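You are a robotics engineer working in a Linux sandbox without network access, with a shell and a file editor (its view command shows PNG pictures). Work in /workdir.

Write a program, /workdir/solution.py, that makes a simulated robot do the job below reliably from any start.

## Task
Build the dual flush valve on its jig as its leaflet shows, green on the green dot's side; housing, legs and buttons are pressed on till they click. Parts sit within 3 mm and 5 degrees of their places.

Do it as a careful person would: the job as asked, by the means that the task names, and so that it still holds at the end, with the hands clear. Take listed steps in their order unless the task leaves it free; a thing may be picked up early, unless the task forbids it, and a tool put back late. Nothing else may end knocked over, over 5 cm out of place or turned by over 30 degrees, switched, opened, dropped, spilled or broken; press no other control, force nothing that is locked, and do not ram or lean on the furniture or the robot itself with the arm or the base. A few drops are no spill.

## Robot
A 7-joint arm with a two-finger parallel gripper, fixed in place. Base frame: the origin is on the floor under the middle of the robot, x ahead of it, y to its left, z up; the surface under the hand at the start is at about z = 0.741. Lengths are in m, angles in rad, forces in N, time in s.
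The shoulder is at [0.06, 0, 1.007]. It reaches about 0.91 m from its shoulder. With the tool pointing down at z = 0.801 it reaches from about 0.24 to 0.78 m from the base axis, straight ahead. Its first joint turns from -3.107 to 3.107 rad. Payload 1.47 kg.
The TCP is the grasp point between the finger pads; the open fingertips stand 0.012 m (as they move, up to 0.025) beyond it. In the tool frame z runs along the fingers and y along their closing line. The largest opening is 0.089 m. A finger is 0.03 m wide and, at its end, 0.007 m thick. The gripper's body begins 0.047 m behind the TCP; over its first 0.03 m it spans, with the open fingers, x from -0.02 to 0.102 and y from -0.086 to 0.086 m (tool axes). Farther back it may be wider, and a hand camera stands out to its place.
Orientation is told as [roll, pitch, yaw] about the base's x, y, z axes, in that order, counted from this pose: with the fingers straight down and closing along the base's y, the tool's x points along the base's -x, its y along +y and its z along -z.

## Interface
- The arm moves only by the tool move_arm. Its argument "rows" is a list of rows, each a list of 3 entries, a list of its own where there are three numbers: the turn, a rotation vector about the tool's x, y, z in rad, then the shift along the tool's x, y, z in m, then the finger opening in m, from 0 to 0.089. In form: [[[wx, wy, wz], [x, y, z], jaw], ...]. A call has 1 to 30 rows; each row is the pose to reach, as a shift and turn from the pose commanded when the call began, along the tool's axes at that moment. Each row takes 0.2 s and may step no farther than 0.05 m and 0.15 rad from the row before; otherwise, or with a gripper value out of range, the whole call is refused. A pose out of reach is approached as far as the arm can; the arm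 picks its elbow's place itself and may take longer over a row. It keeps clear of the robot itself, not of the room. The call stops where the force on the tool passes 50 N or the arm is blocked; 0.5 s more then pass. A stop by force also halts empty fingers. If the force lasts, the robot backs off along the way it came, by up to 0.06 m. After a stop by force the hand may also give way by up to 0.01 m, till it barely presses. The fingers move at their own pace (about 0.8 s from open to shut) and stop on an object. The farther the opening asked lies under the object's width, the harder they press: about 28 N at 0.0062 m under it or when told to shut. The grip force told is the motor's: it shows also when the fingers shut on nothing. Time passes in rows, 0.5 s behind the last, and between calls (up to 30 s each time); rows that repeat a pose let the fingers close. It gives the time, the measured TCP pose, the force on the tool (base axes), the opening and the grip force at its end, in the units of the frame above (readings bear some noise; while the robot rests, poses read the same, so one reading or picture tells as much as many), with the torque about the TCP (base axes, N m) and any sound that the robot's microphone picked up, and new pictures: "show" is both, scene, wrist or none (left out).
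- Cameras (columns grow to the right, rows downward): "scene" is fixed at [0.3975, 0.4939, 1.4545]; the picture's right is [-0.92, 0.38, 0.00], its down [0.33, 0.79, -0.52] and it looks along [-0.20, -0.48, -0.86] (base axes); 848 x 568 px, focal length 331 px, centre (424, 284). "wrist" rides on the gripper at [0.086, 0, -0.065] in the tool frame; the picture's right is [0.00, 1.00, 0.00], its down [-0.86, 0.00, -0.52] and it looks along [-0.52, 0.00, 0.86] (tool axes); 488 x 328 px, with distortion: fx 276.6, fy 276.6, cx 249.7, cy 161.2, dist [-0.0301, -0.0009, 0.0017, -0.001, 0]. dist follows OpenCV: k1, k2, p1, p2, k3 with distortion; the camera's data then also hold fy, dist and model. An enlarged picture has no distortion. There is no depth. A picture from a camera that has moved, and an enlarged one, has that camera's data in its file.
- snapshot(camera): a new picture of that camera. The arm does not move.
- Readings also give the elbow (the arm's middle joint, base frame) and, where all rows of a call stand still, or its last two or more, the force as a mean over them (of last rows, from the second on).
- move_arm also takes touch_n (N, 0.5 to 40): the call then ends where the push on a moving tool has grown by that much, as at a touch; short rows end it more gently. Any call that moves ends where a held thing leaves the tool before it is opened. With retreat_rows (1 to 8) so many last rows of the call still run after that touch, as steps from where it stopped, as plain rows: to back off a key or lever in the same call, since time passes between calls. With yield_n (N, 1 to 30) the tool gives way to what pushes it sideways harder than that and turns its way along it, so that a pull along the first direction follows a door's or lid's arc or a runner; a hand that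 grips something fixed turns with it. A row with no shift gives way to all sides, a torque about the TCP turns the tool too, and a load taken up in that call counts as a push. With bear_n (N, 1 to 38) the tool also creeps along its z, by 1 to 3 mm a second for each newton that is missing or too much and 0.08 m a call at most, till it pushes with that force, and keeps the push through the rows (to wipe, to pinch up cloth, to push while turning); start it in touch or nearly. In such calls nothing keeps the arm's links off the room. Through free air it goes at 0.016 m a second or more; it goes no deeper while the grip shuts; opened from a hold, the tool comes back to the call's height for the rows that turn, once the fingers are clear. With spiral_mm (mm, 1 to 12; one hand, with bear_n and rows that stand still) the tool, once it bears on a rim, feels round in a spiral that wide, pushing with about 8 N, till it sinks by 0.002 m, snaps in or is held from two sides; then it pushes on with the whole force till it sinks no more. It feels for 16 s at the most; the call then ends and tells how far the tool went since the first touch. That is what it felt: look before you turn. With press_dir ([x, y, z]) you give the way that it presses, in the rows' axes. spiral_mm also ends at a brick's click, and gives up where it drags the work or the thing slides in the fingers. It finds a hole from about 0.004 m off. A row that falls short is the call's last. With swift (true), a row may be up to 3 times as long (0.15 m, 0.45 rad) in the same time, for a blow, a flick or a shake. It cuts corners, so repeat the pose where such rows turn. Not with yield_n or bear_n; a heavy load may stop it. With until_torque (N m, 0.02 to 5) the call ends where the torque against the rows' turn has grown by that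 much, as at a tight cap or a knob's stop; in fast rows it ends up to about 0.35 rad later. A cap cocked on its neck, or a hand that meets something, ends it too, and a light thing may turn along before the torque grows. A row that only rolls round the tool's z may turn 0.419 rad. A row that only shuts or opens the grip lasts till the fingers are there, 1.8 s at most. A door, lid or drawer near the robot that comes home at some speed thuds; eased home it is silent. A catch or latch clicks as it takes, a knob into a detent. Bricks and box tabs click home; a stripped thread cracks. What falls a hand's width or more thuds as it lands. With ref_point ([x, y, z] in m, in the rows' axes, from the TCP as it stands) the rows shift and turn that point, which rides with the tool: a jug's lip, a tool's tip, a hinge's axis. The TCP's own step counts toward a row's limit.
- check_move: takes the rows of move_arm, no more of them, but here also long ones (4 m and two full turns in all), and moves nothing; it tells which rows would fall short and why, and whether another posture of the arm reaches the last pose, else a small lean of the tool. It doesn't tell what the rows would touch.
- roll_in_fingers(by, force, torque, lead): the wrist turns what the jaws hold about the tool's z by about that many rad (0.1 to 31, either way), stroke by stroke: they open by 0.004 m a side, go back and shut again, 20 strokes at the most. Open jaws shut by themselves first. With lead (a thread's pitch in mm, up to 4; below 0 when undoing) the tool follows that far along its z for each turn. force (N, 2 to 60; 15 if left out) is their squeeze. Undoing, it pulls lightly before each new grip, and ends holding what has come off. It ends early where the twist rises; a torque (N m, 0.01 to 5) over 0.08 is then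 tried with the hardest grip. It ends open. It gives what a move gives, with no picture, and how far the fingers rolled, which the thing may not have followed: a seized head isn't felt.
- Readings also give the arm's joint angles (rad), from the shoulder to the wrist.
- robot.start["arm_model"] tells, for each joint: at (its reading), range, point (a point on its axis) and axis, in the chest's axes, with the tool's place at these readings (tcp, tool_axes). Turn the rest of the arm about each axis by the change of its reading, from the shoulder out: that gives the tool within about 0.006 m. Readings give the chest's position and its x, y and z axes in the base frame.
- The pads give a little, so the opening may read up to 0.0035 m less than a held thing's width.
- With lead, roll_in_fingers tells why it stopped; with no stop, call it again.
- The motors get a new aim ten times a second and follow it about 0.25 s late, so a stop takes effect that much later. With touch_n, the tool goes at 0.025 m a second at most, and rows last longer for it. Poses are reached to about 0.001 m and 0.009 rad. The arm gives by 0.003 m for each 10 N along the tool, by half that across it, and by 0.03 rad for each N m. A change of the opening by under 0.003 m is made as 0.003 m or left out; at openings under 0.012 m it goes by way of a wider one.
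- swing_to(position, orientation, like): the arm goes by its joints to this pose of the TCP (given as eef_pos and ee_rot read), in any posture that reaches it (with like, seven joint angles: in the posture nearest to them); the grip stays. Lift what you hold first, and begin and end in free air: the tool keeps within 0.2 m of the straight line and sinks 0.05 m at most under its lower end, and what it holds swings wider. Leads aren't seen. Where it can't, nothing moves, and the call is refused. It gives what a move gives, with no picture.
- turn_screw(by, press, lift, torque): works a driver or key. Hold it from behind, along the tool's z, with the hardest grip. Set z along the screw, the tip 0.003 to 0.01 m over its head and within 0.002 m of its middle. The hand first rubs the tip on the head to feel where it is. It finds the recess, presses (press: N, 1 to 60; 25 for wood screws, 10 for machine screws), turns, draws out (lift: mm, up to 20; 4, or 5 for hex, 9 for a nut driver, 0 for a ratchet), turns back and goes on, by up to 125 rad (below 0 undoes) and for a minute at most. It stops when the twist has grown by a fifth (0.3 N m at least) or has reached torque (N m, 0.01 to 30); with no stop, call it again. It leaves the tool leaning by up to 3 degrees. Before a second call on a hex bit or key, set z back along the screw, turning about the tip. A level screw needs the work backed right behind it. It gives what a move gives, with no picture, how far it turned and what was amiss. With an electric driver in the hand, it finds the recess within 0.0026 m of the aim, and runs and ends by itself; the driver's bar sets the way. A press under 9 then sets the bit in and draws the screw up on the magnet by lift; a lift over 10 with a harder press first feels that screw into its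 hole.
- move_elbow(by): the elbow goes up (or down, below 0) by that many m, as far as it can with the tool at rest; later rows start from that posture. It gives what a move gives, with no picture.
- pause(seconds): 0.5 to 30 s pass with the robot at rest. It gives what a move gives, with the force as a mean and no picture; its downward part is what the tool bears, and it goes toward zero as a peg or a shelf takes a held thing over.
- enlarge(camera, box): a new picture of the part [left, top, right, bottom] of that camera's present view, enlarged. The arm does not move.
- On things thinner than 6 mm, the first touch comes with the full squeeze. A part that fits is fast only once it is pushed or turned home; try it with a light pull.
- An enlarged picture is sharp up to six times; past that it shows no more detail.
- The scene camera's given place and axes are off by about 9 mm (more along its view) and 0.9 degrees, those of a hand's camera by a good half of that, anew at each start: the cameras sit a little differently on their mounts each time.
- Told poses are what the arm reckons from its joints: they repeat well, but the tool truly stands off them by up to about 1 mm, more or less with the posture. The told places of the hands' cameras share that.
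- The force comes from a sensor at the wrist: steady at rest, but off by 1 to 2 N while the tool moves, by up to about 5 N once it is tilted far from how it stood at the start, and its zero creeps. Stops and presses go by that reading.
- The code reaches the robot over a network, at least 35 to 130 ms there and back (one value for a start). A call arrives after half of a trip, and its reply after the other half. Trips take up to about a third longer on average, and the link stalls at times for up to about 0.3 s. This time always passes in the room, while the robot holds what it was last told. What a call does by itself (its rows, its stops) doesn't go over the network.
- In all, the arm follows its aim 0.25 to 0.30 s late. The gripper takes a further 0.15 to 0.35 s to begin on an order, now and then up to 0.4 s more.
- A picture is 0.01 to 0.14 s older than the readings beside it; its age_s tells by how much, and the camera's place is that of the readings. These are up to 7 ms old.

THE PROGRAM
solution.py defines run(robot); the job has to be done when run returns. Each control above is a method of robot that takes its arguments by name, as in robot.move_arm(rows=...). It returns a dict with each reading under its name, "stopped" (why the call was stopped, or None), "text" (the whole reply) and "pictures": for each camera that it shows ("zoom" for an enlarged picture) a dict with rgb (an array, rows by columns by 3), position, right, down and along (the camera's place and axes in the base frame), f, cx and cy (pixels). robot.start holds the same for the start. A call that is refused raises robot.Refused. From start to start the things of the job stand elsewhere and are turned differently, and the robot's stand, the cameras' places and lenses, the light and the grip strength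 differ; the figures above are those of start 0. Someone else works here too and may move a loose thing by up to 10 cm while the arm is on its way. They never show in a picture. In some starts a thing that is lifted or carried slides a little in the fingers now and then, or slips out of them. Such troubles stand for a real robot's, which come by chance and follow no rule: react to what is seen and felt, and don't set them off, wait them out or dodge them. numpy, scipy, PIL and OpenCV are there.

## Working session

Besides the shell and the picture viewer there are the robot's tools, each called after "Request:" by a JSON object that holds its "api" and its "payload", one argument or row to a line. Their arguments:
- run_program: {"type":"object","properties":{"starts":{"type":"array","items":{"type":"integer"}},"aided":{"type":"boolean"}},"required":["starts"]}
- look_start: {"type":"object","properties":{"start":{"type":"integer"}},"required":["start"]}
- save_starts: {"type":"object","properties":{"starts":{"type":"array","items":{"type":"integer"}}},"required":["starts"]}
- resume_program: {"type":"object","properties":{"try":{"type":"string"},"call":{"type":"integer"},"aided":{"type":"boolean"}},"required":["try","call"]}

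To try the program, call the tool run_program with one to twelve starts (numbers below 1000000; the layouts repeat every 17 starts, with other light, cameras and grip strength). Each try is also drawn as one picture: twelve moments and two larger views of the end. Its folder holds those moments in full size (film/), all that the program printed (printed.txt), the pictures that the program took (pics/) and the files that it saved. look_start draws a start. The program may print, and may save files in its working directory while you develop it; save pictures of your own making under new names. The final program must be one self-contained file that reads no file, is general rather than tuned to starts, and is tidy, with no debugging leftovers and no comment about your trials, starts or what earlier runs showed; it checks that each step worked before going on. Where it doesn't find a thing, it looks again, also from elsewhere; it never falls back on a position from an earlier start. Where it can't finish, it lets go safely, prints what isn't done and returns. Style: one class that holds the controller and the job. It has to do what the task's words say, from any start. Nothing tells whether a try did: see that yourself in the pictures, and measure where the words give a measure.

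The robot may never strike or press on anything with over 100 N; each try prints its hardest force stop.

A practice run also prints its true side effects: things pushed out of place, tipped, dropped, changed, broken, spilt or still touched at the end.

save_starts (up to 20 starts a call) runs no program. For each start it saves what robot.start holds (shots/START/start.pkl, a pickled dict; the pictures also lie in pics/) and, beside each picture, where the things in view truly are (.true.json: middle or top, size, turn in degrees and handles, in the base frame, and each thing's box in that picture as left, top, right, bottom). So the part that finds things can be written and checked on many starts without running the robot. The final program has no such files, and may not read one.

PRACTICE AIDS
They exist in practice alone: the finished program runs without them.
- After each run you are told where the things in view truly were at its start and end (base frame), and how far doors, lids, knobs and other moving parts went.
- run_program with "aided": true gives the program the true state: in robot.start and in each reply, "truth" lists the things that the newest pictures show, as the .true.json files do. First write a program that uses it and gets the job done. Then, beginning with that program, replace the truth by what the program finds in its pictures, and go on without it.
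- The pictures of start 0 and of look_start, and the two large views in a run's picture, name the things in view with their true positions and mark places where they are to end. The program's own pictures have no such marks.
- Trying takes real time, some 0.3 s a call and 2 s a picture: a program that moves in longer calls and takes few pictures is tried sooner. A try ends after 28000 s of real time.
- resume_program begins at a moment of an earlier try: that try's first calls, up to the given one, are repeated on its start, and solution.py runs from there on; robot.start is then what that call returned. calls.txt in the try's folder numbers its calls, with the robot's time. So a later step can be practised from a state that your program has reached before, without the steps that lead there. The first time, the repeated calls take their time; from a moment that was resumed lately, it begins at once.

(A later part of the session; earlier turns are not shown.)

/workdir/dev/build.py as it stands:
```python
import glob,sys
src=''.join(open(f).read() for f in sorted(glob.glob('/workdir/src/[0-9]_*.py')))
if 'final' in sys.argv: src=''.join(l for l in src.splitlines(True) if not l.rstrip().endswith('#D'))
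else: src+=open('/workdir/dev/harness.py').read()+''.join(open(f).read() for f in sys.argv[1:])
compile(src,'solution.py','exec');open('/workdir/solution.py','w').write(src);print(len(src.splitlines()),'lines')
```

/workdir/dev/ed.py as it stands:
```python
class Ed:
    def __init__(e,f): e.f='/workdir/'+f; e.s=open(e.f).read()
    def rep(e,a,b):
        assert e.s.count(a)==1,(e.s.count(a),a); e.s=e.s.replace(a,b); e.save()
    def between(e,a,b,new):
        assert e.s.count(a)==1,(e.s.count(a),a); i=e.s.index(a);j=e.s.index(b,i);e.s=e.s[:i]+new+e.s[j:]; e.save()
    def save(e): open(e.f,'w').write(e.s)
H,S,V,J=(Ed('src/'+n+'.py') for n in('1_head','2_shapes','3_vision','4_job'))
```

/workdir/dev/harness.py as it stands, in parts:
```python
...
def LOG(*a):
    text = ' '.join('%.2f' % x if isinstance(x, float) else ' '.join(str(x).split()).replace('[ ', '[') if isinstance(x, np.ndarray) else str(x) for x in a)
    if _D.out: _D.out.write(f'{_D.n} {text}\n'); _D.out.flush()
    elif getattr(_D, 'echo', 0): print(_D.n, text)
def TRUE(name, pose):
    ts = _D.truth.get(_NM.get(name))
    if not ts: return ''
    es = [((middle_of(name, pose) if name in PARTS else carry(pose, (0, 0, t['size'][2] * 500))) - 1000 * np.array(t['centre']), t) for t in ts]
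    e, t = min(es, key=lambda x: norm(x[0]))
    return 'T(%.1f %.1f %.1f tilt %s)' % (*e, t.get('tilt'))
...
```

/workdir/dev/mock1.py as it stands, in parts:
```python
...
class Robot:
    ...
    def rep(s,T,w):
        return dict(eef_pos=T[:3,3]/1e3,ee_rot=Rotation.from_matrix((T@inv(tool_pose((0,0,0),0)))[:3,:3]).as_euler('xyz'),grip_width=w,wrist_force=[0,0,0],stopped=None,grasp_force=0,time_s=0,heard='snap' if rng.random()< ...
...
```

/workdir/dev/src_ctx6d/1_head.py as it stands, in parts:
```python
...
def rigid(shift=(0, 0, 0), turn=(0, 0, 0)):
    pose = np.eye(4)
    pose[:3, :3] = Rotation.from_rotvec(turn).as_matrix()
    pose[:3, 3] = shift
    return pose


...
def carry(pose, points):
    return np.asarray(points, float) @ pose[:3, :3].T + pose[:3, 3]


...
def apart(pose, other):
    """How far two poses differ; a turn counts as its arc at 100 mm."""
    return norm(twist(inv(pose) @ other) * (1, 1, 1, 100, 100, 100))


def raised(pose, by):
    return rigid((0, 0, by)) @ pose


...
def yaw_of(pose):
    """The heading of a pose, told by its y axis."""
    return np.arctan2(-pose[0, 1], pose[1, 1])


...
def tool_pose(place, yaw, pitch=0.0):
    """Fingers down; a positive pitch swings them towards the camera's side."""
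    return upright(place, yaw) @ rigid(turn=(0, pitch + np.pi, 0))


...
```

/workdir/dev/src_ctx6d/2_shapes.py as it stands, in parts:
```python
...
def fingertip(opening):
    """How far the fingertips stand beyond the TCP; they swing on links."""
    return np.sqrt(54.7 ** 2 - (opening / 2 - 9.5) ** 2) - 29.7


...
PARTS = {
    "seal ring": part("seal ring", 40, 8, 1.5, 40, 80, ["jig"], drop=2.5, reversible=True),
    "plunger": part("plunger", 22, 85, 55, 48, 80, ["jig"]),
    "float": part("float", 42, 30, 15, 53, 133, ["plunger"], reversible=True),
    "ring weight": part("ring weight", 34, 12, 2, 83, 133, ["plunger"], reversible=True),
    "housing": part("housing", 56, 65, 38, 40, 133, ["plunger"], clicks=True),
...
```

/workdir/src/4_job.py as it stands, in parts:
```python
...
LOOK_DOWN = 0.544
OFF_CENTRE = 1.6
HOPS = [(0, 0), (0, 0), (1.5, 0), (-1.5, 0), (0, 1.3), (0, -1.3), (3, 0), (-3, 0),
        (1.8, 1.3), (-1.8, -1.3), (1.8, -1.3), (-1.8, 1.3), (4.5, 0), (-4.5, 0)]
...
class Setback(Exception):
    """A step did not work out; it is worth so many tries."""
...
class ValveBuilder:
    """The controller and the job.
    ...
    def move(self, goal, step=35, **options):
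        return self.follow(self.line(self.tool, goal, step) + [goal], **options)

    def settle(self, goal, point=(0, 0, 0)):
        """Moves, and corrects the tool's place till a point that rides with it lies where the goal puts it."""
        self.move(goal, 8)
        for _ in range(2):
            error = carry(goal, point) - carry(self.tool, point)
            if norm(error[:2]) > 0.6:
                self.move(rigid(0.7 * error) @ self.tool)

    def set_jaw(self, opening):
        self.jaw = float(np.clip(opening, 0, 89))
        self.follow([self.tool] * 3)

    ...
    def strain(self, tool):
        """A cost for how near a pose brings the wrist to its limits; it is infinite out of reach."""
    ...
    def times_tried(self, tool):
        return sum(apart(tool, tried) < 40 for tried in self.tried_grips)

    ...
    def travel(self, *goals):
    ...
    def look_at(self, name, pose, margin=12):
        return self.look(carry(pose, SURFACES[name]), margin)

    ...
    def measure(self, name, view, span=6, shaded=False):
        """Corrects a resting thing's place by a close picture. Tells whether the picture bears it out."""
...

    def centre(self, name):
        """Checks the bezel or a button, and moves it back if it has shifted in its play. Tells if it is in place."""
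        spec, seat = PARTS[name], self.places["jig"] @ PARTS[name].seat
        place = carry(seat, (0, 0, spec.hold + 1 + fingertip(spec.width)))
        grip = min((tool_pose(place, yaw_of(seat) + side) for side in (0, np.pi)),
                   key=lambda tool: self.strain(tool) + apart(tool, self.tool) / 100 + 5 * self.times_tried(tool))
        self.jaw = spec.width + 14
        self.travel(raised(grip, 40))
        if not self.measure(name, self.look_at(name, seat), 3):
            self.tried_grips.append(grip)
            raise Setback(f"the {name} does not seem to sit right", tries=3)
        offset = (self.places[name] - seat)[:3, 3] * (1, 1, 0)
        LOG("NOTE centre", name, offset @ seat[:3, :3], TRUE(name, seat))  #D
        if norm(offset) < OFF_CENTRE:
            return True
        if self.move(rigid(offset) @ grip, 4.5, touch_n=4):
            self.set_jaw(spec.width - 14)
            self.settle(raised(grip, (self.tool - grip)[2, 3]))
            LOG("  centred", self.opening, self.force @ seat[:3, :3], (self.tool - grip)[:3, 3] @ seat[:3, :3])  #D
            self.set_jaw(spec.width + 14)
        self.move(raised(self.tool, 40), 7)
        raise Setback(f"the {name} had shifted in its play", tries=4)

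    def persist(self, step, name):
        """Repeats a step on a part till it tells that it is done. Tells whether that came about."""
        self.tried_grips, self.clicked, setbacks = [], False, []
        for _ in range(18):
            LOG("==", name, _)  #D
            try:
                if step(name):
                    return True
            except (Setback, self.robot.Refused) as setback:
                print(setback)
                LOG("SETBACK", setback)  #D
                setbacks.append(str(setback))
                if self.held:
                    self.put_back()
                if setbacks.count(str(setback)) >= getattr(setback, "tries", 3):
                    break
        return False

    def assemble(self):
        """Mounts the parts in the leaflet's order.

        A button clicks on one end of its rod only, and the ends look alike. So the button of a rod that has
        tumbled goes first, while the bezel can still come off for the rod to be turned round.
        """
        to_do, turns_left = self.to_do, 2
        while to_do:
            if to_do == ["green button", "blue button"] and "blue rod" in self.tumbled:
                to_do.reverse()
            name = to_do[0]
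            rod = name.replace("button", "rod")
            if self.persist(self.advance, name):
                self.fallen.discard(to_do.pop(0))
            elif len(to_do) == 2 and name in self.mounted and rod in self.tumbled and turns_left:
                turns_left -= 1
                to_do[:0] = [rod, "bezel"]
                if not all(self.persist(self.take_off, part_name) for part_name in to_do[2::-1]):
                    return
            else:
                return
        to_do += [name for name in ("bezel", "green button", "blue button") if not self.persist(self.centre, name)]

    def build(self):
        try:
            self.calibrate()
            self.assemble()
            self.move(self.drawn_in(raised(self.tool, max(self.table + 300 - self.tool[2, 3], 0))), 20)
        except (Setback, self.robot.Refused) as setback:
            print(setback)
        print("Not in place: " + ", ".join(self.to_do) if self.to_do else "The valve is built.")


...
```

```bash
cd /workdir/runs && for s in 53 52 123; do echo "--- $s"; grep -E "NOTE (centre|pushed)|centred" 022_start$s/log.txt | cut -c1-130 | head -48; done
```

```text
--- 53
454 NOTE pushed green button [-1.62 2.52 0.01] [1.46 -3.51 0.69]
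458 NOTE centre bezel [1.16 0.96 -0. ] T(-1.9 0.0 -0.5 tilt 0)
460 NOTE centre green button [1.29 1.21 -0. ] T(-2.5 -0.1 -0.0 tilt 0)
463   centred 26.50 [0.93 -0.92 0.2 ] [0.34 -0.24 0.45]
467 NOTE centre green button [-0.11 0.75 0. ] T(-0.5 -1.1 -0.0 tilt 0)
469 NOTE centre blue button [0.07 0.83 0. ] T(-1.3 -0.8 0.1 tilt 0)
474 NOTE pushed blue button [1.82 -2.38 -0.01] [0.35 -0.1 -0.1 ]
478 NOTE centre bezel [0.99 -0.72 -0. ] T(-0.9 1.0 -0.5 tilt 0)
480 NOTE centre green button [3.94 -1.92 -0.01] T(-1.5 2.9 -0.0 tilt 3)
485   centred 26.90 [2.98 -0.99 -0.11] [0.48 -0.25 -0.25]
489 NOTE centre green button [0.8 -0.68 -0. ] T(0.5 -0.1 -0.0 tilt 2)
491 NOTE centre blue button [-1.04 0.37 0. ] T(0.7 -0.8 0.1 tilt 2)
496 NOTE pushed bezel [1.76 -2.43 -0.01] [-0.02 -0.28 -0.1 ]
500 NOTE centre bezel [1.64 -2. -0.01] T(0.1 2.0 -0.5 tilt 0)
503   centred 38.00 [0.51 -0.74 -0.1 ] [-0.01 0.17 -0.59]
507 NOTE centre bezel [-0.44 -0.19 0. ] T(0.1 0.0 -0.5 tilt 0)
509 NOTE centre green button [1.36 -2.33 -0.01] T(0.5 1.9 -0.0 tilt 3)
514   centred 26.90 [2.05 -2.06 -0.11] [0.24 0.33 -0.45]
518 NOTE centre green button [1.5 -1.47 -0. ] T(-0.5 0.9 -0.0 tilt 3)
521   centred 26.90 [0.25 -1.51 -0.2 ] [0.34 -0.24 0.45]
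525 NOTE centre green button [1.83 -1.64 -0.01] T(-0.5 1.9 -0.0 tilt 4)
529   centred 27.10 [2.41 -3.07 -0.01] [0.49 -0.11 0.45]
533 NOTE centre green button [-0.3 -1.89 -0. ] T(0.5 0.9 -0.0 tilt 4)
536   centred 27.10 [0.2 -3.28 0.6 ] [-0.57 -0.11 -0.45]
540 NOTE centre blue button [-1.24 2.64 0.01] T(-1.3 -2.8 0.1 tilt 3)
543   centred 20.00 [0.42 -0.03 -0.1 ] [-0.35 -0.16 -0.15]
547 NOTE centre blue button [-1.26 1.41 0. ] T(-0.3 -1.8 0.1 tilt 3)
550   centred 20.50 [-0.35 1.02 -0.4 ] [-0.32 0.26 0.05]
554 NOTE centre blue button [0.88 0.7 -0. ] T(-1.3 0.2 0.1 tilt 2)
556 NOTE centre bezel [0.31 -1.05 -0. ] T(0.1 0.0 -0.5 tilt 0)
558 NOTE centre green button [0.86 -3.95 -0.01] T(0.5 2.9 -0.0 tilt 5)
563   centred 27.10 [1.25 -5.41 0.99] [0.33 -0.38 -0.05]
567 NOTE centre green button [0.98 -1.8 -0. ] T(-0.5 0.9 -0.0 tilt 4)
572   centred 27.10 [1.23 -5.69 0.39] [0.36 0.04 0.25]
576 NOTE centre green button [0.37 -2.06 -0. ] T(0.5 0.9 -0.0 tilt 4)
580   centred 27.10 [1.72 -3.81 0.19] [0.26 -0.45 -0.55]
584 NOTE centre green button [-0.41 -1.61 -0. ] T(0.5 -0.1 -0.0 tilt 3)
587   centred 27.10 [-0.17 -1.48 -0.4 ] [0.13 -0.3 0.25]
591 NOTE centre blue button [-0.82 3.25 0.01] T(-1.3 -2.8 0.1 tilt 4)
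595   centred 20.00 [0.51 1.24 -0.3 ] [0.17 0.16 0.14]
599 NOTE centre blue button [-0.89 1.11 0. ] T(-0.3 -0.8 0.1 tilt 4)
--- 52
337 NOTE pushed green button [2.67 -1.37 0. ] [-1.94 1.2 0.1 ]
341 NOTE centre bezel [0.42 0.09 0. ] T(-0.3 -0.5 -1.4 tilt 0)
343 NOTE centre green button [2.16 -1.73 0. ] T(-1.5 2.8 -0.9 tilt 3)
347   centred 27.30 [1.06 0.03 0.4 ] [0.54 -0.17 -0.17]
351 NOTE centre green button [1.37 -1.39 -0. ] T(-0.5 0.8 -0.9 tilt 4)
354   centred 27.30 [0.84 -0.17 0.1 ] [0.11 -0.43 0.53]
358 NOTE centre green button [1.22 -1.09 0. ] T(-0.5 0.8 -0.9 tilt 5)
361   centred 27.30 [0.63 -0.24 0.1 ] [0.26 -0.3 0.13]
365 NOTE centre green button [1.28 -1.49 -0. ] T(-0.5 0.8 -0.9 tilt 5)
368   centred 27.60 [1.98 -1.99 1.3 ] [0.18 -0.51 -0.17]
372 NOTE centre blue button [-0.42 0.61 0. ] T(-1.1 -0.7 -0.9 tilt 1)
376 NOTE pushed blue button [1.07 -2.8 -0. ] [0.17 2.75 0.3 ]
380 NOTE centre bezel [-0.83 -1.06 -0. ] T(0.7 -0.5 -1.4 tilt 0)
382 NOTE centre green button [1.4 -3.17 -0. ] T(0.5 2.8 -0.9 tilt 5)
386   centred 27.60 [3.34 -1.4 1.4 ] [0.54 -0.17 0.43]
390 NOTE centre green button [-1.28 -1.59 -0. ] T(0.5 -0.2 -0.9 tilt 4)
394   centred 27.60 [0.22 -1.71 0.7 ] [-0.51 -0.06 -0.17]
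398 NOTE centre green button [-0.3 -1.04 -0. ] T(-0.5 -0.2 -0.9 tilt 3)
400 NOTE centre blue button [-0.24 1.64 0. ] T(-2.1 -0.7 -0.9 tilt 0)
404   centred 19.90 [0.03 0.85 0.3 ] [0.22 0.34 0.41]
408 NOTE centre blue button [0.18 0.2 0. ] T(-1.1 0.3 -0.9 tilt 1)
412 NOTE pushed bezel [2.89 0.79 0. ] [-0.19 0.5 0.5 ]
416 NOTE centre bezel [0.99 1.2 0. ] T(-2.3 -0.5 -1.4 tilt 0)
418 NOTE centre green button [2.51 -0.57 0. ] T(-2.5 1.8 -0.9 tilt 4)
422   centred 27.30 [2.25 -0.37 0.4 ] [0.42 0.26 0.33]
426 NOTE centre green button [-0.22 -1.23 -0. ] T(-0.5 -0.2 -0.9 tilt 4)
428 NOTE centre blue button [-1.22 1.15 -0. ] T(-1.1 -1.7 -0.9 tilt 1)
431   centred 19.90 [-0.05 0.5 0.4 ] [-0.49 0.23 -0.59]
435 NOTE centre blue button [-0.87 -0. -0. ] T(-0.1 0.3 -0.9 tilt 2)
437 NOTE centre bezel [-0.34 0.48 0. ] T(-1.3 -0.5 -1.4 tilt 0)
439 NOTE centre green button [2.67 -1.29 0. ] T(-1.5 1.8 -0.9 tilt 5)
442   centred 27.30 [1.77 0. 0.9 ] [0.4 -0.16 -0.67]
446 NOTE centre green button [1.57 -1.45 0. ] T(-0.5 0.8 -0.9 tilt 5)
451   centred 27.30 [2.63 -1.51 1.4 ] [0.2 0.06 0.53]
455 NOTE centre green button [0.07 -1.25 -0. ] T(-0.5 0.8 -0.9 tilt 4)
457 NOTE centre blue button [-2.43 0.41 -0. ] T(-0.1 -1.7 -0.9 tilt 3)
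461   centred 19.90 [-2.26 0.23 0.5 ] [-0.35 0.22 0.01]
465 NOTE centre blue button [0.51 0.53 0. ] T(-2.1 0.3 -0.9 tilt 1)
--- 123
346 NOTE pushed green button [1.7 2.47 0. ] [-0.87 -2.16 1. ]
350 NOTE centre bezel [-0.72 0.42 0. ] T(-0.0 -0.8 0.2 tilt 0)
352 NOTE centre green button [-0.01 1.03 0. ] T(-1.3 -0.6 -0.3 tilt 0)
354 NOTE centre blue button [0.52 0.9 0. ] T(-0.8 -0.9 -0.2 tilt 0)
358 NOTE pushed blue button [-1.45 -2.63 -0. ] [1.46 1.07 0.1 ]
362 NOTE centre bezel [-1.17 -1.18 -0. ] T(1.0 0.2 0.2 tilt 0)
365   centred 38.10 [0. -0. 0.1] [0.4 -0.25 0.09]
369 NOTE centre bezel [0.96 0.29 -0. ] T(-1.0 0.2 0.2 tilt 0)
371 NOTE centre green button [1.37 -0.86 -0. ] T(-0.3 1.4 -0.3 tilt 1)
375   centred 26.60 [0.07 0.07 0. ] [0.04 0.34 0.13]
379 NOTE centre green button [0.28 0.18 -0. ] T(-0.3 -0.6 -0.3 tilt 1)
381 NOTE centre blue button [2.8 0.92 -0. ] T(-1.8 0.1 -0.2 tilt 2)
384   centred 20.00 [2.06 0.13 0.4 ] [0.47 -0.11 0.34]
388 NOTE centre blue button [1.98 1.5 -0. ] T(-1.8 0.1 -0.2 tilt 3)
391   centred 20.00 [0.94 0.46 0.5 ] [0.54 -0.19 -0.06]
395 NOTE centre blue button [1.95 0.98 -0. ] T(-0.8 0.1 -0.2 tilt 3)
399   centred 20.00 [1.85 0.35 0.3 ] [0.21 0.46 0.44]
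403 NOTE centre blue button [0.49 0.97 0. ] T(-0.8 -0.9 -0.2 tilt 3)
407 NOTE pushed bezel [1.97 2.26 0. ] [0.03 -0.92 0.5 ]
411 NOTE centre bezel [0.99 1.98 0. ] T(-2.0 -0.8 0.2 tilt 0)
414   centred 38.10 [0.07 -0.07 -0. ] [-0.16 -0.09 -0.01]
418 NOTE centre bezel [-0. -0.24 -0. ] T(-0.0 0.2 0.2 tilt 0)
420 NOTE centre green button [0.51 0.25 -0. ] T(-1.3 0.4 -0.3 tilt 1)
422 NOTE centre blue button [1.96 0.98 -0. ] T(-1.8 0.1 -0.2 tilt 1)
426   centred 19.60 [0.36 0.2 0.3 ] [-0.45 -0.14 -0.26]
430 NOTE centre blue button [0.84 1.31 0. ] T(-0.8 -0.9 -0.2 tilt 3)
432 NOTE centre bezel [-0.86 -0.54 0. ] T(1.0 -0.8 0.2 tilt 0)
434 NOTE centre green button [-1.73 0.79 0. ] T(-0.3 -1.6 -0.3 tilt 3)
437   centred 27.40 [0.06 -0.36 0.3 ] [-0.2 -0.42 -0.07]
441 NOTE centre green button [-1.6 0.91 0. ] T(-0.3 -1.6 -0.3 tilt 4)
444   centred 27.40 [-0.63 0.1 0. ] [-0.39 0.22 0.03]
448 NOTE centre green button [-1.67 1.44 0. ] T(-0.3 -1.6 -0.3 tilt 5)
452   centred 27.40 [-2.42 1.44 1. ] [-0.25 0.07 0.13]
456 NOTE centre green button [0.53 1.39 0. ] T(-1.3 -0.6 -0.3 tilt 4)
458 NOTE centre blue button [2.56 0.86 -0. ] T(-1.8 1.1 -0.2 tilt 3)
462   centred 19.60 [1.34 -0.13 0.4 ] [0.07 0.47 -0.66]
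466 NOTE centre blue button [1.69 1.14 -0. ] T(-0.8 0.1 -0.2 tilt 3)
470   centred 20.00 [2.71 0.59 0.1 ] [0.41 -0.04 0.14]
474 NOTE centre blue button [-0.02 1.21 0. ] T(0.2 -0.9 -0.2 tilt 3)
```

```bash
cd /workdir/runs && for s in 114 51 54; do echo "--- $s"; grep -E "NOTE (centre|pushed)|centred" 022_start$s/log.txt | cut -c1-130 | head -24; done; for s in 123 114; do echo "--- $s"; sed -n '/== green rod/,/NOTE pushed/p' 022_start$s/log.txt | grep -E "==|lowered|measure (bridge|bezel|green b|blue b)|in hand|SOUND" | cut -c1-140; done
```

```text
--- 114
331 NOTE pushed green button [-1.75 -2.44 0. ] [0.57 1.02 -0.2 ]
336 NOTE centre bezel [-1.65 -0.49 -0. ] T(1.7 -0.9 0.2 tilt 0)
339   centred 38.00 [0.21 -0.09 0.6 ] [-0.26 -0.29 0.03]
344 NOTE centre bezel [-0.07 -0.27 0. ] T(-0.3 0.1 0.2 tilt 0)
347 NOTE centre green button [-0.16 -0.14 -0. ] T(0.1 -0.1 -0.3 tilt 1)
350 NOTE centre blue button [0.08 -0.44 0. ] T(0.3 0.3 -0.3 tilt 0)
355 NOTE pushed blue button [1.82 2.38 -0. ] [-0.03 -0.42 -0.1 ]
360 NOTE centre bezel [0.8 1.39 -0. ] T(-1.3 0.1 0.2 tilt 0)
365   centred 38.00 [0.57 0.1 -0.1 ] [0.5 -0.55 0.13]
370 NOTE centre bezel [0.68 -0.71 0. ] T(-0.3 1.1 0.2 tilt 0)
373 NOTE centre green button [1.3 -0.57 0. ] T(-0.9 0.9 -0.3 tilt 2)
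376 NOTE centre blue button [1.13 -0.59 0. ] T(-0.7 1.3 -0.3 tilt 1)
382 NOTE pushed bezel [-1.32 -2.69 0. ] [0.46 1.46 -0.1 ]
387 NOTE centre bezel [-0.22 -2.09 0. ] T(1.7 1.1 0.2 tilt 0)
390   centred 38.00 [0.29 0.12 0. ] [0.34 0.1 0.13]
395 NOTE centre bezel [0.12 -0.16 0. ] T(0.7 0.1 0.2 tilt 0)
398 NOTE centre green button [1.14 -0.08 0. ] T(0.1 -0.1 -0.3 tilt 1)
401 NOTE centre blue button [-0.59 -1.43 0. ] T(1.3 0.3 -0.3 tilt 2)
404 NOTE centre bezel [0.09 -0.13 0. ] T(0.7 0.1 0.2 tilt 0)
407 NOTE centre green button [0.85 0.13 0. ] T(0.1 -0.1 -0.3 tilt 1)
410 NOTE centre blue button [-0.7 -1.58 0. ] T(1.3 0.3 -0.3 tilt 2)
415   centred 20.00 [0.47 -0.39 -0.1 ] [0.46 -0.04 -0.39]
420 NOTE centre blue button [-0.46 -1.25 0. ] T(0.3 0.3 -0.3 tilt 3)
--- 51
310 NOTE pushed green button [-2.99 0.22 0. ] [2.75 -0.26 0.3 ]
314 NOTE centre bezel [-1.71 -0.22 0. ] T(2.1 -0.5 1.0 tilt 0)
319   centred 38.00 [0.13 -0.15 0. ] [-0.2 0.53 -0.25]
323 NOTE centre bezel [-0.29 -0.3 0. ] T(1.1 0.5 1.0 tilt 0)
325 NOTE centre green button [0.74 -0.12 -0. ] T(0.4 0.3 1.4 tilt 0)
327 NOTE centre blue button [-0.21 -0.95 0. ] T(1.6 0.6 1.5 tilt 1)
332 NOTE pushed blue button [-2.7 -1.31 0.01] [2.59 0.53 -0.01]
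337 NOTE centre bezel [-0.84 -0.63 0. ] T(2.1 0.5 1.0 tilt 0)
340 NOTE centre green button [-0.7 0.07 0. ] T(0.4 0.3 1.4 tilt 0)
343 NOTE centre blue button [-2.3 -0.95 0.01] T(2.6 -0.4 1.5 tilt 3)
347   centred 19.50 [-1.01 -0.21 0.1 ] [0.39 0.43 0.3 ]
352 NOTE centre blue button [-1.33 0.45 0. ] T(0.6 -0.4 1.5 tilt 3)
358 NOTE pushed bezel [-0.79 2.9 -0.01] [-0.17 -1.48 -0.2 ]
362 NOTE centre bezel [-1.1 1.82 -0. ] T(0.1 -1.5 1.0 tilt 0)
365   centred 38.00 [-0.08 -0.07 -0.1 ] [-0.1 -0.04 -0.25]
369 NOTE centre bezel [-0.24 0.38 -0. ] T(0.1 0.5 1.0 tilt 0)
371 NOTE centre green button [0.86 0.41 -0. ] T(0.4 0.3 1.4 tilt 0)
373 NOTE centre blue button [-0.63 -0.44 0. ] T(0.6 0.6 1.5 tilt 2)
375 NOTE centre bezel [-0.3 0.12 0. ] T(0.1 0.5 1.0 tilt 0)
377 NOTE centre green button [0.95 0.33 -0. ] T(0.4 0.3 1.4 tilt 0)
379 NOTE centre blue button [-0.52 -0.3 0. ] T(0.6 0.6 1.5 tilt 2)
--- 54
332 NOTE pushed green button [-1.76 -2.43 0. ] [0.5 1.03 0.6 ]
336 NOTE centre bezel [-1.25 -1.67 0. ] T(2.4 -0.6 1.2 tilt 0)
339   centred 38.00 [-0.38 0.33 0.9 ] [0.13 -0.09 -0.25]
343 NOTE centre bezel [-0.77 0.07 -0. ] T(0.4 -0.6 1.2 tilt 0)
345 NOTE centre green button [0.24 -0.44 0. ] T(0.6 -0.0 0.7 tilt 2)
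347 NOTE centre blue button [0.05 -1.1 0. ] T(1.2 0.8 0.7 tilt 2)
352 NOTE pushed blue button [2.9 0.78 0. ] [-2.91 0.01 0.7 ]
356 NOTE centre bezel [1.01 0.07 0. ] T(-0.6 0.4 1.2 tilt 0)
358 NOTE centre green button [2.85 -0.87 0. ] T(-0.4 2.0 0.7 tilt 3)
361   centred 26.70 [0.82 0.48 0.5 ] [0.53 0.14 -0.25]
365 NOTE centre green button [1.59 -0.29 0. ] T(-0.4 1.0 0.7 tilt 3)
370   centred 26.70 [3.15 0.57 0.8 ] [0.69 -0.14 0.05]
374 NOTE centre green button [-0.63 0.69 -0. ] T(0.6 -1.0 0.7 tilt 0)
376 NOTE centre blue button [1.18 -0.99 0. ] T(0.2 0.8 0.7 tilt 3)
381 NOTE pushed bezel [-2.99 0.28 -0. ] [4.16 -0.7 1.6 ]
385 NOTE centre bezel [-2.1 0.48 -0. ] T(1.4 -1.6 1.2 tilt 0)
390   centred 38.00 [-0.52 0.32 0.5 ] [-0.31 0.16 -0.45]
394 NOTE centre bezel [-1.12 0.13 -0. ] T(0.4 -0.6 1.2 tilt 0)
396 NOTE centre green button [-0.2 0.9 -0. ] T(-0.4 -1.0 0.7 tilt 1)
398 NOTE centre blue button [1.02 -0.31 0. ] T(0.2 0.8 0.7 tilt 3)
400 NOTE centre bezel [-1.18 0.12 -0. ] T(0.4 -0.6 1.2 tilt 0)
402 NOTE centre green button [-0.32 0.84 -0. ] T(-0.4 -1.0 0.7 tilt 1)
404 NOTE centre blue button [1.07 -0.25 0. ] T(0.2 0.8 0.7 tilt 3)
--- 123
230 == green rod 0
239   in hand s0.86 v0.75 d(-0.04 0.42 -0.29|1 4 0) 0.86 0.87 T(-0.1 0.0 -0.7 tilt 0)
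240   measure bridge s0.93 v0.64 d(0.02 0.11 -0.00|0 -0 0) T(-0.3 -0.5 -0.3 tilt 0)
243   lowered (0, 0) [0.06 -0.36 0.6 ] [-0.19 0.37 -0.27] T(0.5 -0.4 0.2 tilt 1)
246 == blue rod 0
257   in hand s0.90 v0.67 d(0.02 0.30 0.35|2 0 0) 0.90 0.91 T(-0.7 -0.4 0.3 tilt 0)
258   measure bridge s0.92 v0.64 d(-0.25 -0.37 0.00|-0 0 1) T(-0.7 -0.6 -0.3 tilt 0)
261   lowered (0, 0) [-0.07 0.07 0.8 ] [0.31 0.31 0.23] T(-1.4 -0.8 0.3 tilt 1)
264 == bezel 0
267   measure bezel s0.80 v1.00 d(-0.48 0.74 0.00|0 -0 -0) T(-0.4 -0.9 0.2 tilt 0)
270   measure bezel s0.78 v0.82 d(-0.20 -0.38 -0.00|-0 0 1) T(0.1 -0.7 0.2 tilt 0)
274   in hand s0.78 v0.82 d(-0.07 0.21 -0.54|0 1 1) 0.78 0.79 T(0.6 -0.2 0.0 tilt 0)
275   measure bridge s0.84 v0.35 d(0.00 0.56 -0.00|-0 -0 7) T(-0.3 -0.2 -0.3 tilt 0)
277   lowered (0, 0) [0.41 -0.3 0.9 ] [0.04 0.45 -0.64] T(-0.3 -1.2 0.2 tilt 0)
280   measure bezel s0.79 v0.89 d(-0.71 0.59 -0.00|0 0 2) T(-0.1 -0.9 0.2 tilt 0)
280 == green button 0
282   measure green button s0.92 v1.00 d(-0.40 1.52 0.00|-0 -0 0) T(0.5 -0.3 -0.3 tilt 0)
285   measure green button s0.87 v0.89 d(0.44 0.05 0.00|-0 -0 -0) T(-0.2 -0.6 -0.3 tilt 0)
289   in hand s0.91 v0.89 d(-0.07 -0.13 -0.10|-0 -11 0) 0.91 0.92 T(0.5 -0.4 -0.4 tilt 0)
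290   measure bezel s0.91 v0.43 d(0.11 -0.05 -0.00|0 -0 -0) T(-0.1 -1.0 0.2 tilt 0)
294   lowered (0, 0) [0.21 -0.08 1.1 ] [0.6 0.67 1.32] T(-0.4 -0.8 -1.3 tilt 1)
297   measure green button s0.79 v1.00 d(0.56 1.00 0.00|-0 -0 0) T(0.8 -1.2 -1.3 tilt 1)
307     SOUND heard snap
310   measure green button s0.93 v0.82 d(-1.50 -0.65 0.00|-0 -0 -0) T(0.3 -0.7 -0.3 tilt 0)
310 == blue button 0
314   measure blue button s0.84 v1.00 d(0.69 1.69 0.13|-0 0 0) T(-0.1 0.9 -0.1 tilt 0)
317   measure blue button s0.77 v0.88 d(0.60 0.06 -0.03|0 -0 0) T(0.5 0.5 -0.2 tilt 0)
321   in hand s0.81 v0.88 d(-0.00 0.11 0.05|-0 -3 -0) 0.81 0.81 T(-0.6 1.0 -0.1 tilt 0)
325   lowered (0, 0) [0.25 -0.86 1.5 ] [-0.06 1.14 1.32] T(-0.8 -1.1 -1.2 tilt 0)
328   measure blue button s0.79 v1.00 d(-1.60 0.72 0.96|-0 0 -0) T(-1.5 0.7 -0.3 tilt 0)
339     SOUND heard snap
342   measure blue button s0.96 v1.00 d(1.93 -0.02 -0.00|0 -0 0) T(-0.1 -0.7 0.7 tilt 0)
342 == bezel 0
--- 114
205 == green rod 0
215   in hand s0.86 v0.71 d(-0.00 -0.24 -0.04|-1 -3 0) 0.86 0.86 T(-0.4 -0.1 -0.0 tilt 0)
216   measure bridge s0.81 v0.63 d(0.03 0.09 -0.00|0 0 -1) T(0.4 -0.3 -0.3 tilt 0)
221   lowered (0, 0) [-0.06 0.22 0.4 ] [0.4 0.04 0.05] T(-0.1 0.6 0.2 tilt 0)
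224 == blue rod 0
235   in hand s0.84 v0.69 d(0.01 -0.06 0.13|-3 -0 -0) 0.84 0.84 T(-0.5 -0.1 0.4 tilt 0)
236   measure bridge s0.82 v0.66 d(-0.01 -0.31 -0.00|0 -0 4) T(0.2 -0.5 -0.3 tilt 0)
241   lowered (0, 0) [0.06 -0.22 0.4 ] [0.13 0.48 0.04] T(-0.2 -0.3 0.2 tilt 0)
244 == bezel 0
247   measure bezel s0.70 v1.00 d(0.81 -0.62 -0.00|-0 -0 -1) T(1.3 0.5 0.2 tilt 0)
250   measure bezel s0.77 v0.82 d(-0.32 0.07 -0.00|0 -0 3) T(0.9 0.5 0.2 tilt 0)
254   in hand s0.75 v0.82 d(0.03 0.14 -0.58|-0 -0 -0) 0.75 0.75 T(0.1 -0.4 -0.9 tilt 0)
255   measure bridge s0.82 v0.31 d(0.18 -0.54 -0.00|0 0 -10) T(0.0 -0.0 -0.3 tilt 0)
259   lowered (0, 0) [-0. 0. 0.5] [0.25 0.17 -0.48] T(0.0 -1.1 0.2 tilt 0)
262   measure bezel s0.74 v0.87 d(0.40 0.33 -0.00|-0 -0 2) T(0.2 -0.9 0.2 tilt 0)
262 == green button 0
266   measure green button s0.80 v1.00 d(0.27 0.74 -0.34|-0 -0 0) T(0.0 -0.4 -0.6 tilt 0)
269   measure green button s0.67 v0.89 d(-0.74 -0.21 0.03|-0 0 -0) T(-0.0 0.4 -0.6 tilt 0)
275   in hand s0.75 v0.89 d(0.00 -0.18 0.03|0 -3 0) 0.75 0.75 T(-0.1 -0.2 -0.3 tilt 0)
278   lowered (0, 0) [1.05 -0.14 1.4 ] [-0.46 0.5 1.11] T(0.6 -1.2 -1.3 tilt 0)
281   measure green button s0.80 v1.00 d(0.50 0.70 0.80|0 -0 -0) T(0.9 -0.9 -0.5 tilt 0)
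293     SOUND heard snap
296   measure green button s0.84 v0.82 d(-0.74 0.66 -0.00|-0 0 0) T(-0.2 0.0 0.5 tilt 0)
296 == blue button 0
300   measure blue button s0.92 v1.00 d(0.89 0.38 -0.00|0 -0 0) T(0.4 -0.3 -0.3 tilt 0)
303   measure blue button s0.82 v0.88 d(-0.15 -0.26 0.00|-0 -0 0) T(-0.2 0.2 -0.3 tilt 0)
307   in hand s0.80 v0.88 d(0.01 0.28 0.01|-0 -2 -0) 0.80 0.80 T(0.5 0.0 0.0 tilt 0)
308   measure bezel s0.78 v0.41 d(-1.13 0.30 -0.00|-0 -0 -2) T(0.5 0.0 0.2 tilt 0)
312   lowered (0, 0) [0.22 0.06 1.2 ] [0.6 0.46 1.13] T(-0.9 -0.8 -1.3 tilt 0)
315   measure blue button s0.90 v1.00 d(-0.79 2.70 0.00|-0 0 0) T(-0.5 0.8 -1.3 tilt 2)
322     SOUND heard snap
325   measure blue button s0.93 v1.00 d(1.76 -0.26 0.00|-0 0 0) T(0.6 0.5 -0.3 tilt 2)
325 == bezel 0
```

```bash
cd /workdir/dev && python3 - <<'E'
from ed import *
J.between('''    def centre(self, name):
''','''    def persist(self, step, name):
''','''    def centre(self, name):
        """Moves the bezel back, and the buttons with it, if they have shifted in their play. Tells if none has."""
        spec, jig, offsets = PARTS[name], self.places["jig"], []
        place = carry(jig @ spec.seat, (0, 0, spec.hold + 1 + fingertip(spec.width)))
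        grip = min((tool_pose(place, yaw_of(jig) + side) for side in (0, np.pi)),
                   key=lambda tool: self.strain(tool) + apart(tool, self.tool) / 100 + 5 * self.times_tried(tool))
        self.jaw = spec.width + 14
        self.travel(raised(grip, 60))
        for top_part in name, "green button", "blue button":
            seat = jig @ PARTS[top_part].seat
            if not self.measure(top_part, self.look_at(top_part, seat), 3):
                self.tried_grips.append(grip)
                raise Setback(f"the {top_part} does not seem to sit right", tries=3)
            offsets.append((self.places[top_part] - seat)[:3, 3] * (1, 1, 0))
            LOG("NOTE centre", top_part, offsets[-1] @ seat[:3, :3], TRUE(top_part, seat))  #D
        if norm(offsets, axis=1).max() < 2:
            return True
        if self.move(rigid(offsets[0]) @ grip, 4.5, touch_n=4):
            self.set_jaw(spec.width - 14)
            self.settle(raised(grip, (self.tool - grip)[2, 3]))
            LOG("  centred", self.opening, self.force @ seat[:3, :3], (self.tool - grip)[:3, 3] @ seat[:3, :3])  #D
            self.set_jaw(spec.width + 14)
        self.move(raised(self.tool, 60), 7)
        raise Setback(f"the {name} or a button stood off its place", tries=3)

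''')
J.rep('''OFF_CENTRE = 1.6
''','')
J.rep('''        to_do += [name for name in ("bezel", "green button", "blue button") if not self.persist(self.centre, name)]
''','''        if not self.persist(self.centre, "bezel"):
            to_do.append("centring the bezel and its buttons")
''')
J.rep('"Not in place: "','"Not done: "')
E
cat > exp5.py <<'E'

# experiment: push the bezel off before it is centred
_assemble = ValveBuilder.assemble
def _assemble_exp(self):
    _assemble(self)
    rng = np.random.default_rng(int(self.places['jig'][0, 3] * 1000))
    for victim in ('bezel',) * 3 * (not self.to_do):
        spec, seat = PARTS[victim], self.places['jig'] @ PARTS[victim].seat
        place = carry(seat, (0, 0, spec.hold + 1 + fingertip(spec.width)))
        grip = min((tool_pose(place, yaw_of(seat) + side) for side in (0, np.pi)), key=lambda tool: self.strain(tool) + rng.random())
        self.jaw = spec.width + 14; self.travel(raised(grip, 40)); self.move(grip, 4.5, touch_n=4); self.set_jaw(spec.width - 14)
        a = rng.random() * 6.28; d = 3 * np.array([np.cos(a), np.sin(a), 0])
        self.move(rigid(d) @ self.tool); LOG('NOTE pushed', victim, d @ seat[:3, :3], self.force @ seat[:3, :3])
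        self.set_jaw(spec.width + 14); self.move(raised(self.tool, 40), 7)
        LOG('NOTE result', self.persist(self.centre, 'bezel'))
ValveBuilder.assemble = _assemble_exp
E
python3 mock1.py exp5.py 2>&1 | tail -3 | cut -c1-600; python3 build.py exp5.py
```

```text
NOTE swing; the seal ring is no longer where it was
SETBACK; NOTE centre bezel; NOTE centre green button; NOTE centre blue button; NOTE pushed bezel; NOTE centre bezel; NOTE centre green button; NOTE centre blue button; NOTE result; NOTE pushed bezel; NOTE centre bezel; NOTE centre green button; NOTE centre blue button; NOTE result; NOTE pushed bezel; NOTE centre bezel; NOTE centre green button; NOTE centre blue button; NOTE result; The valve is built.
calls 309
1839 lines
```

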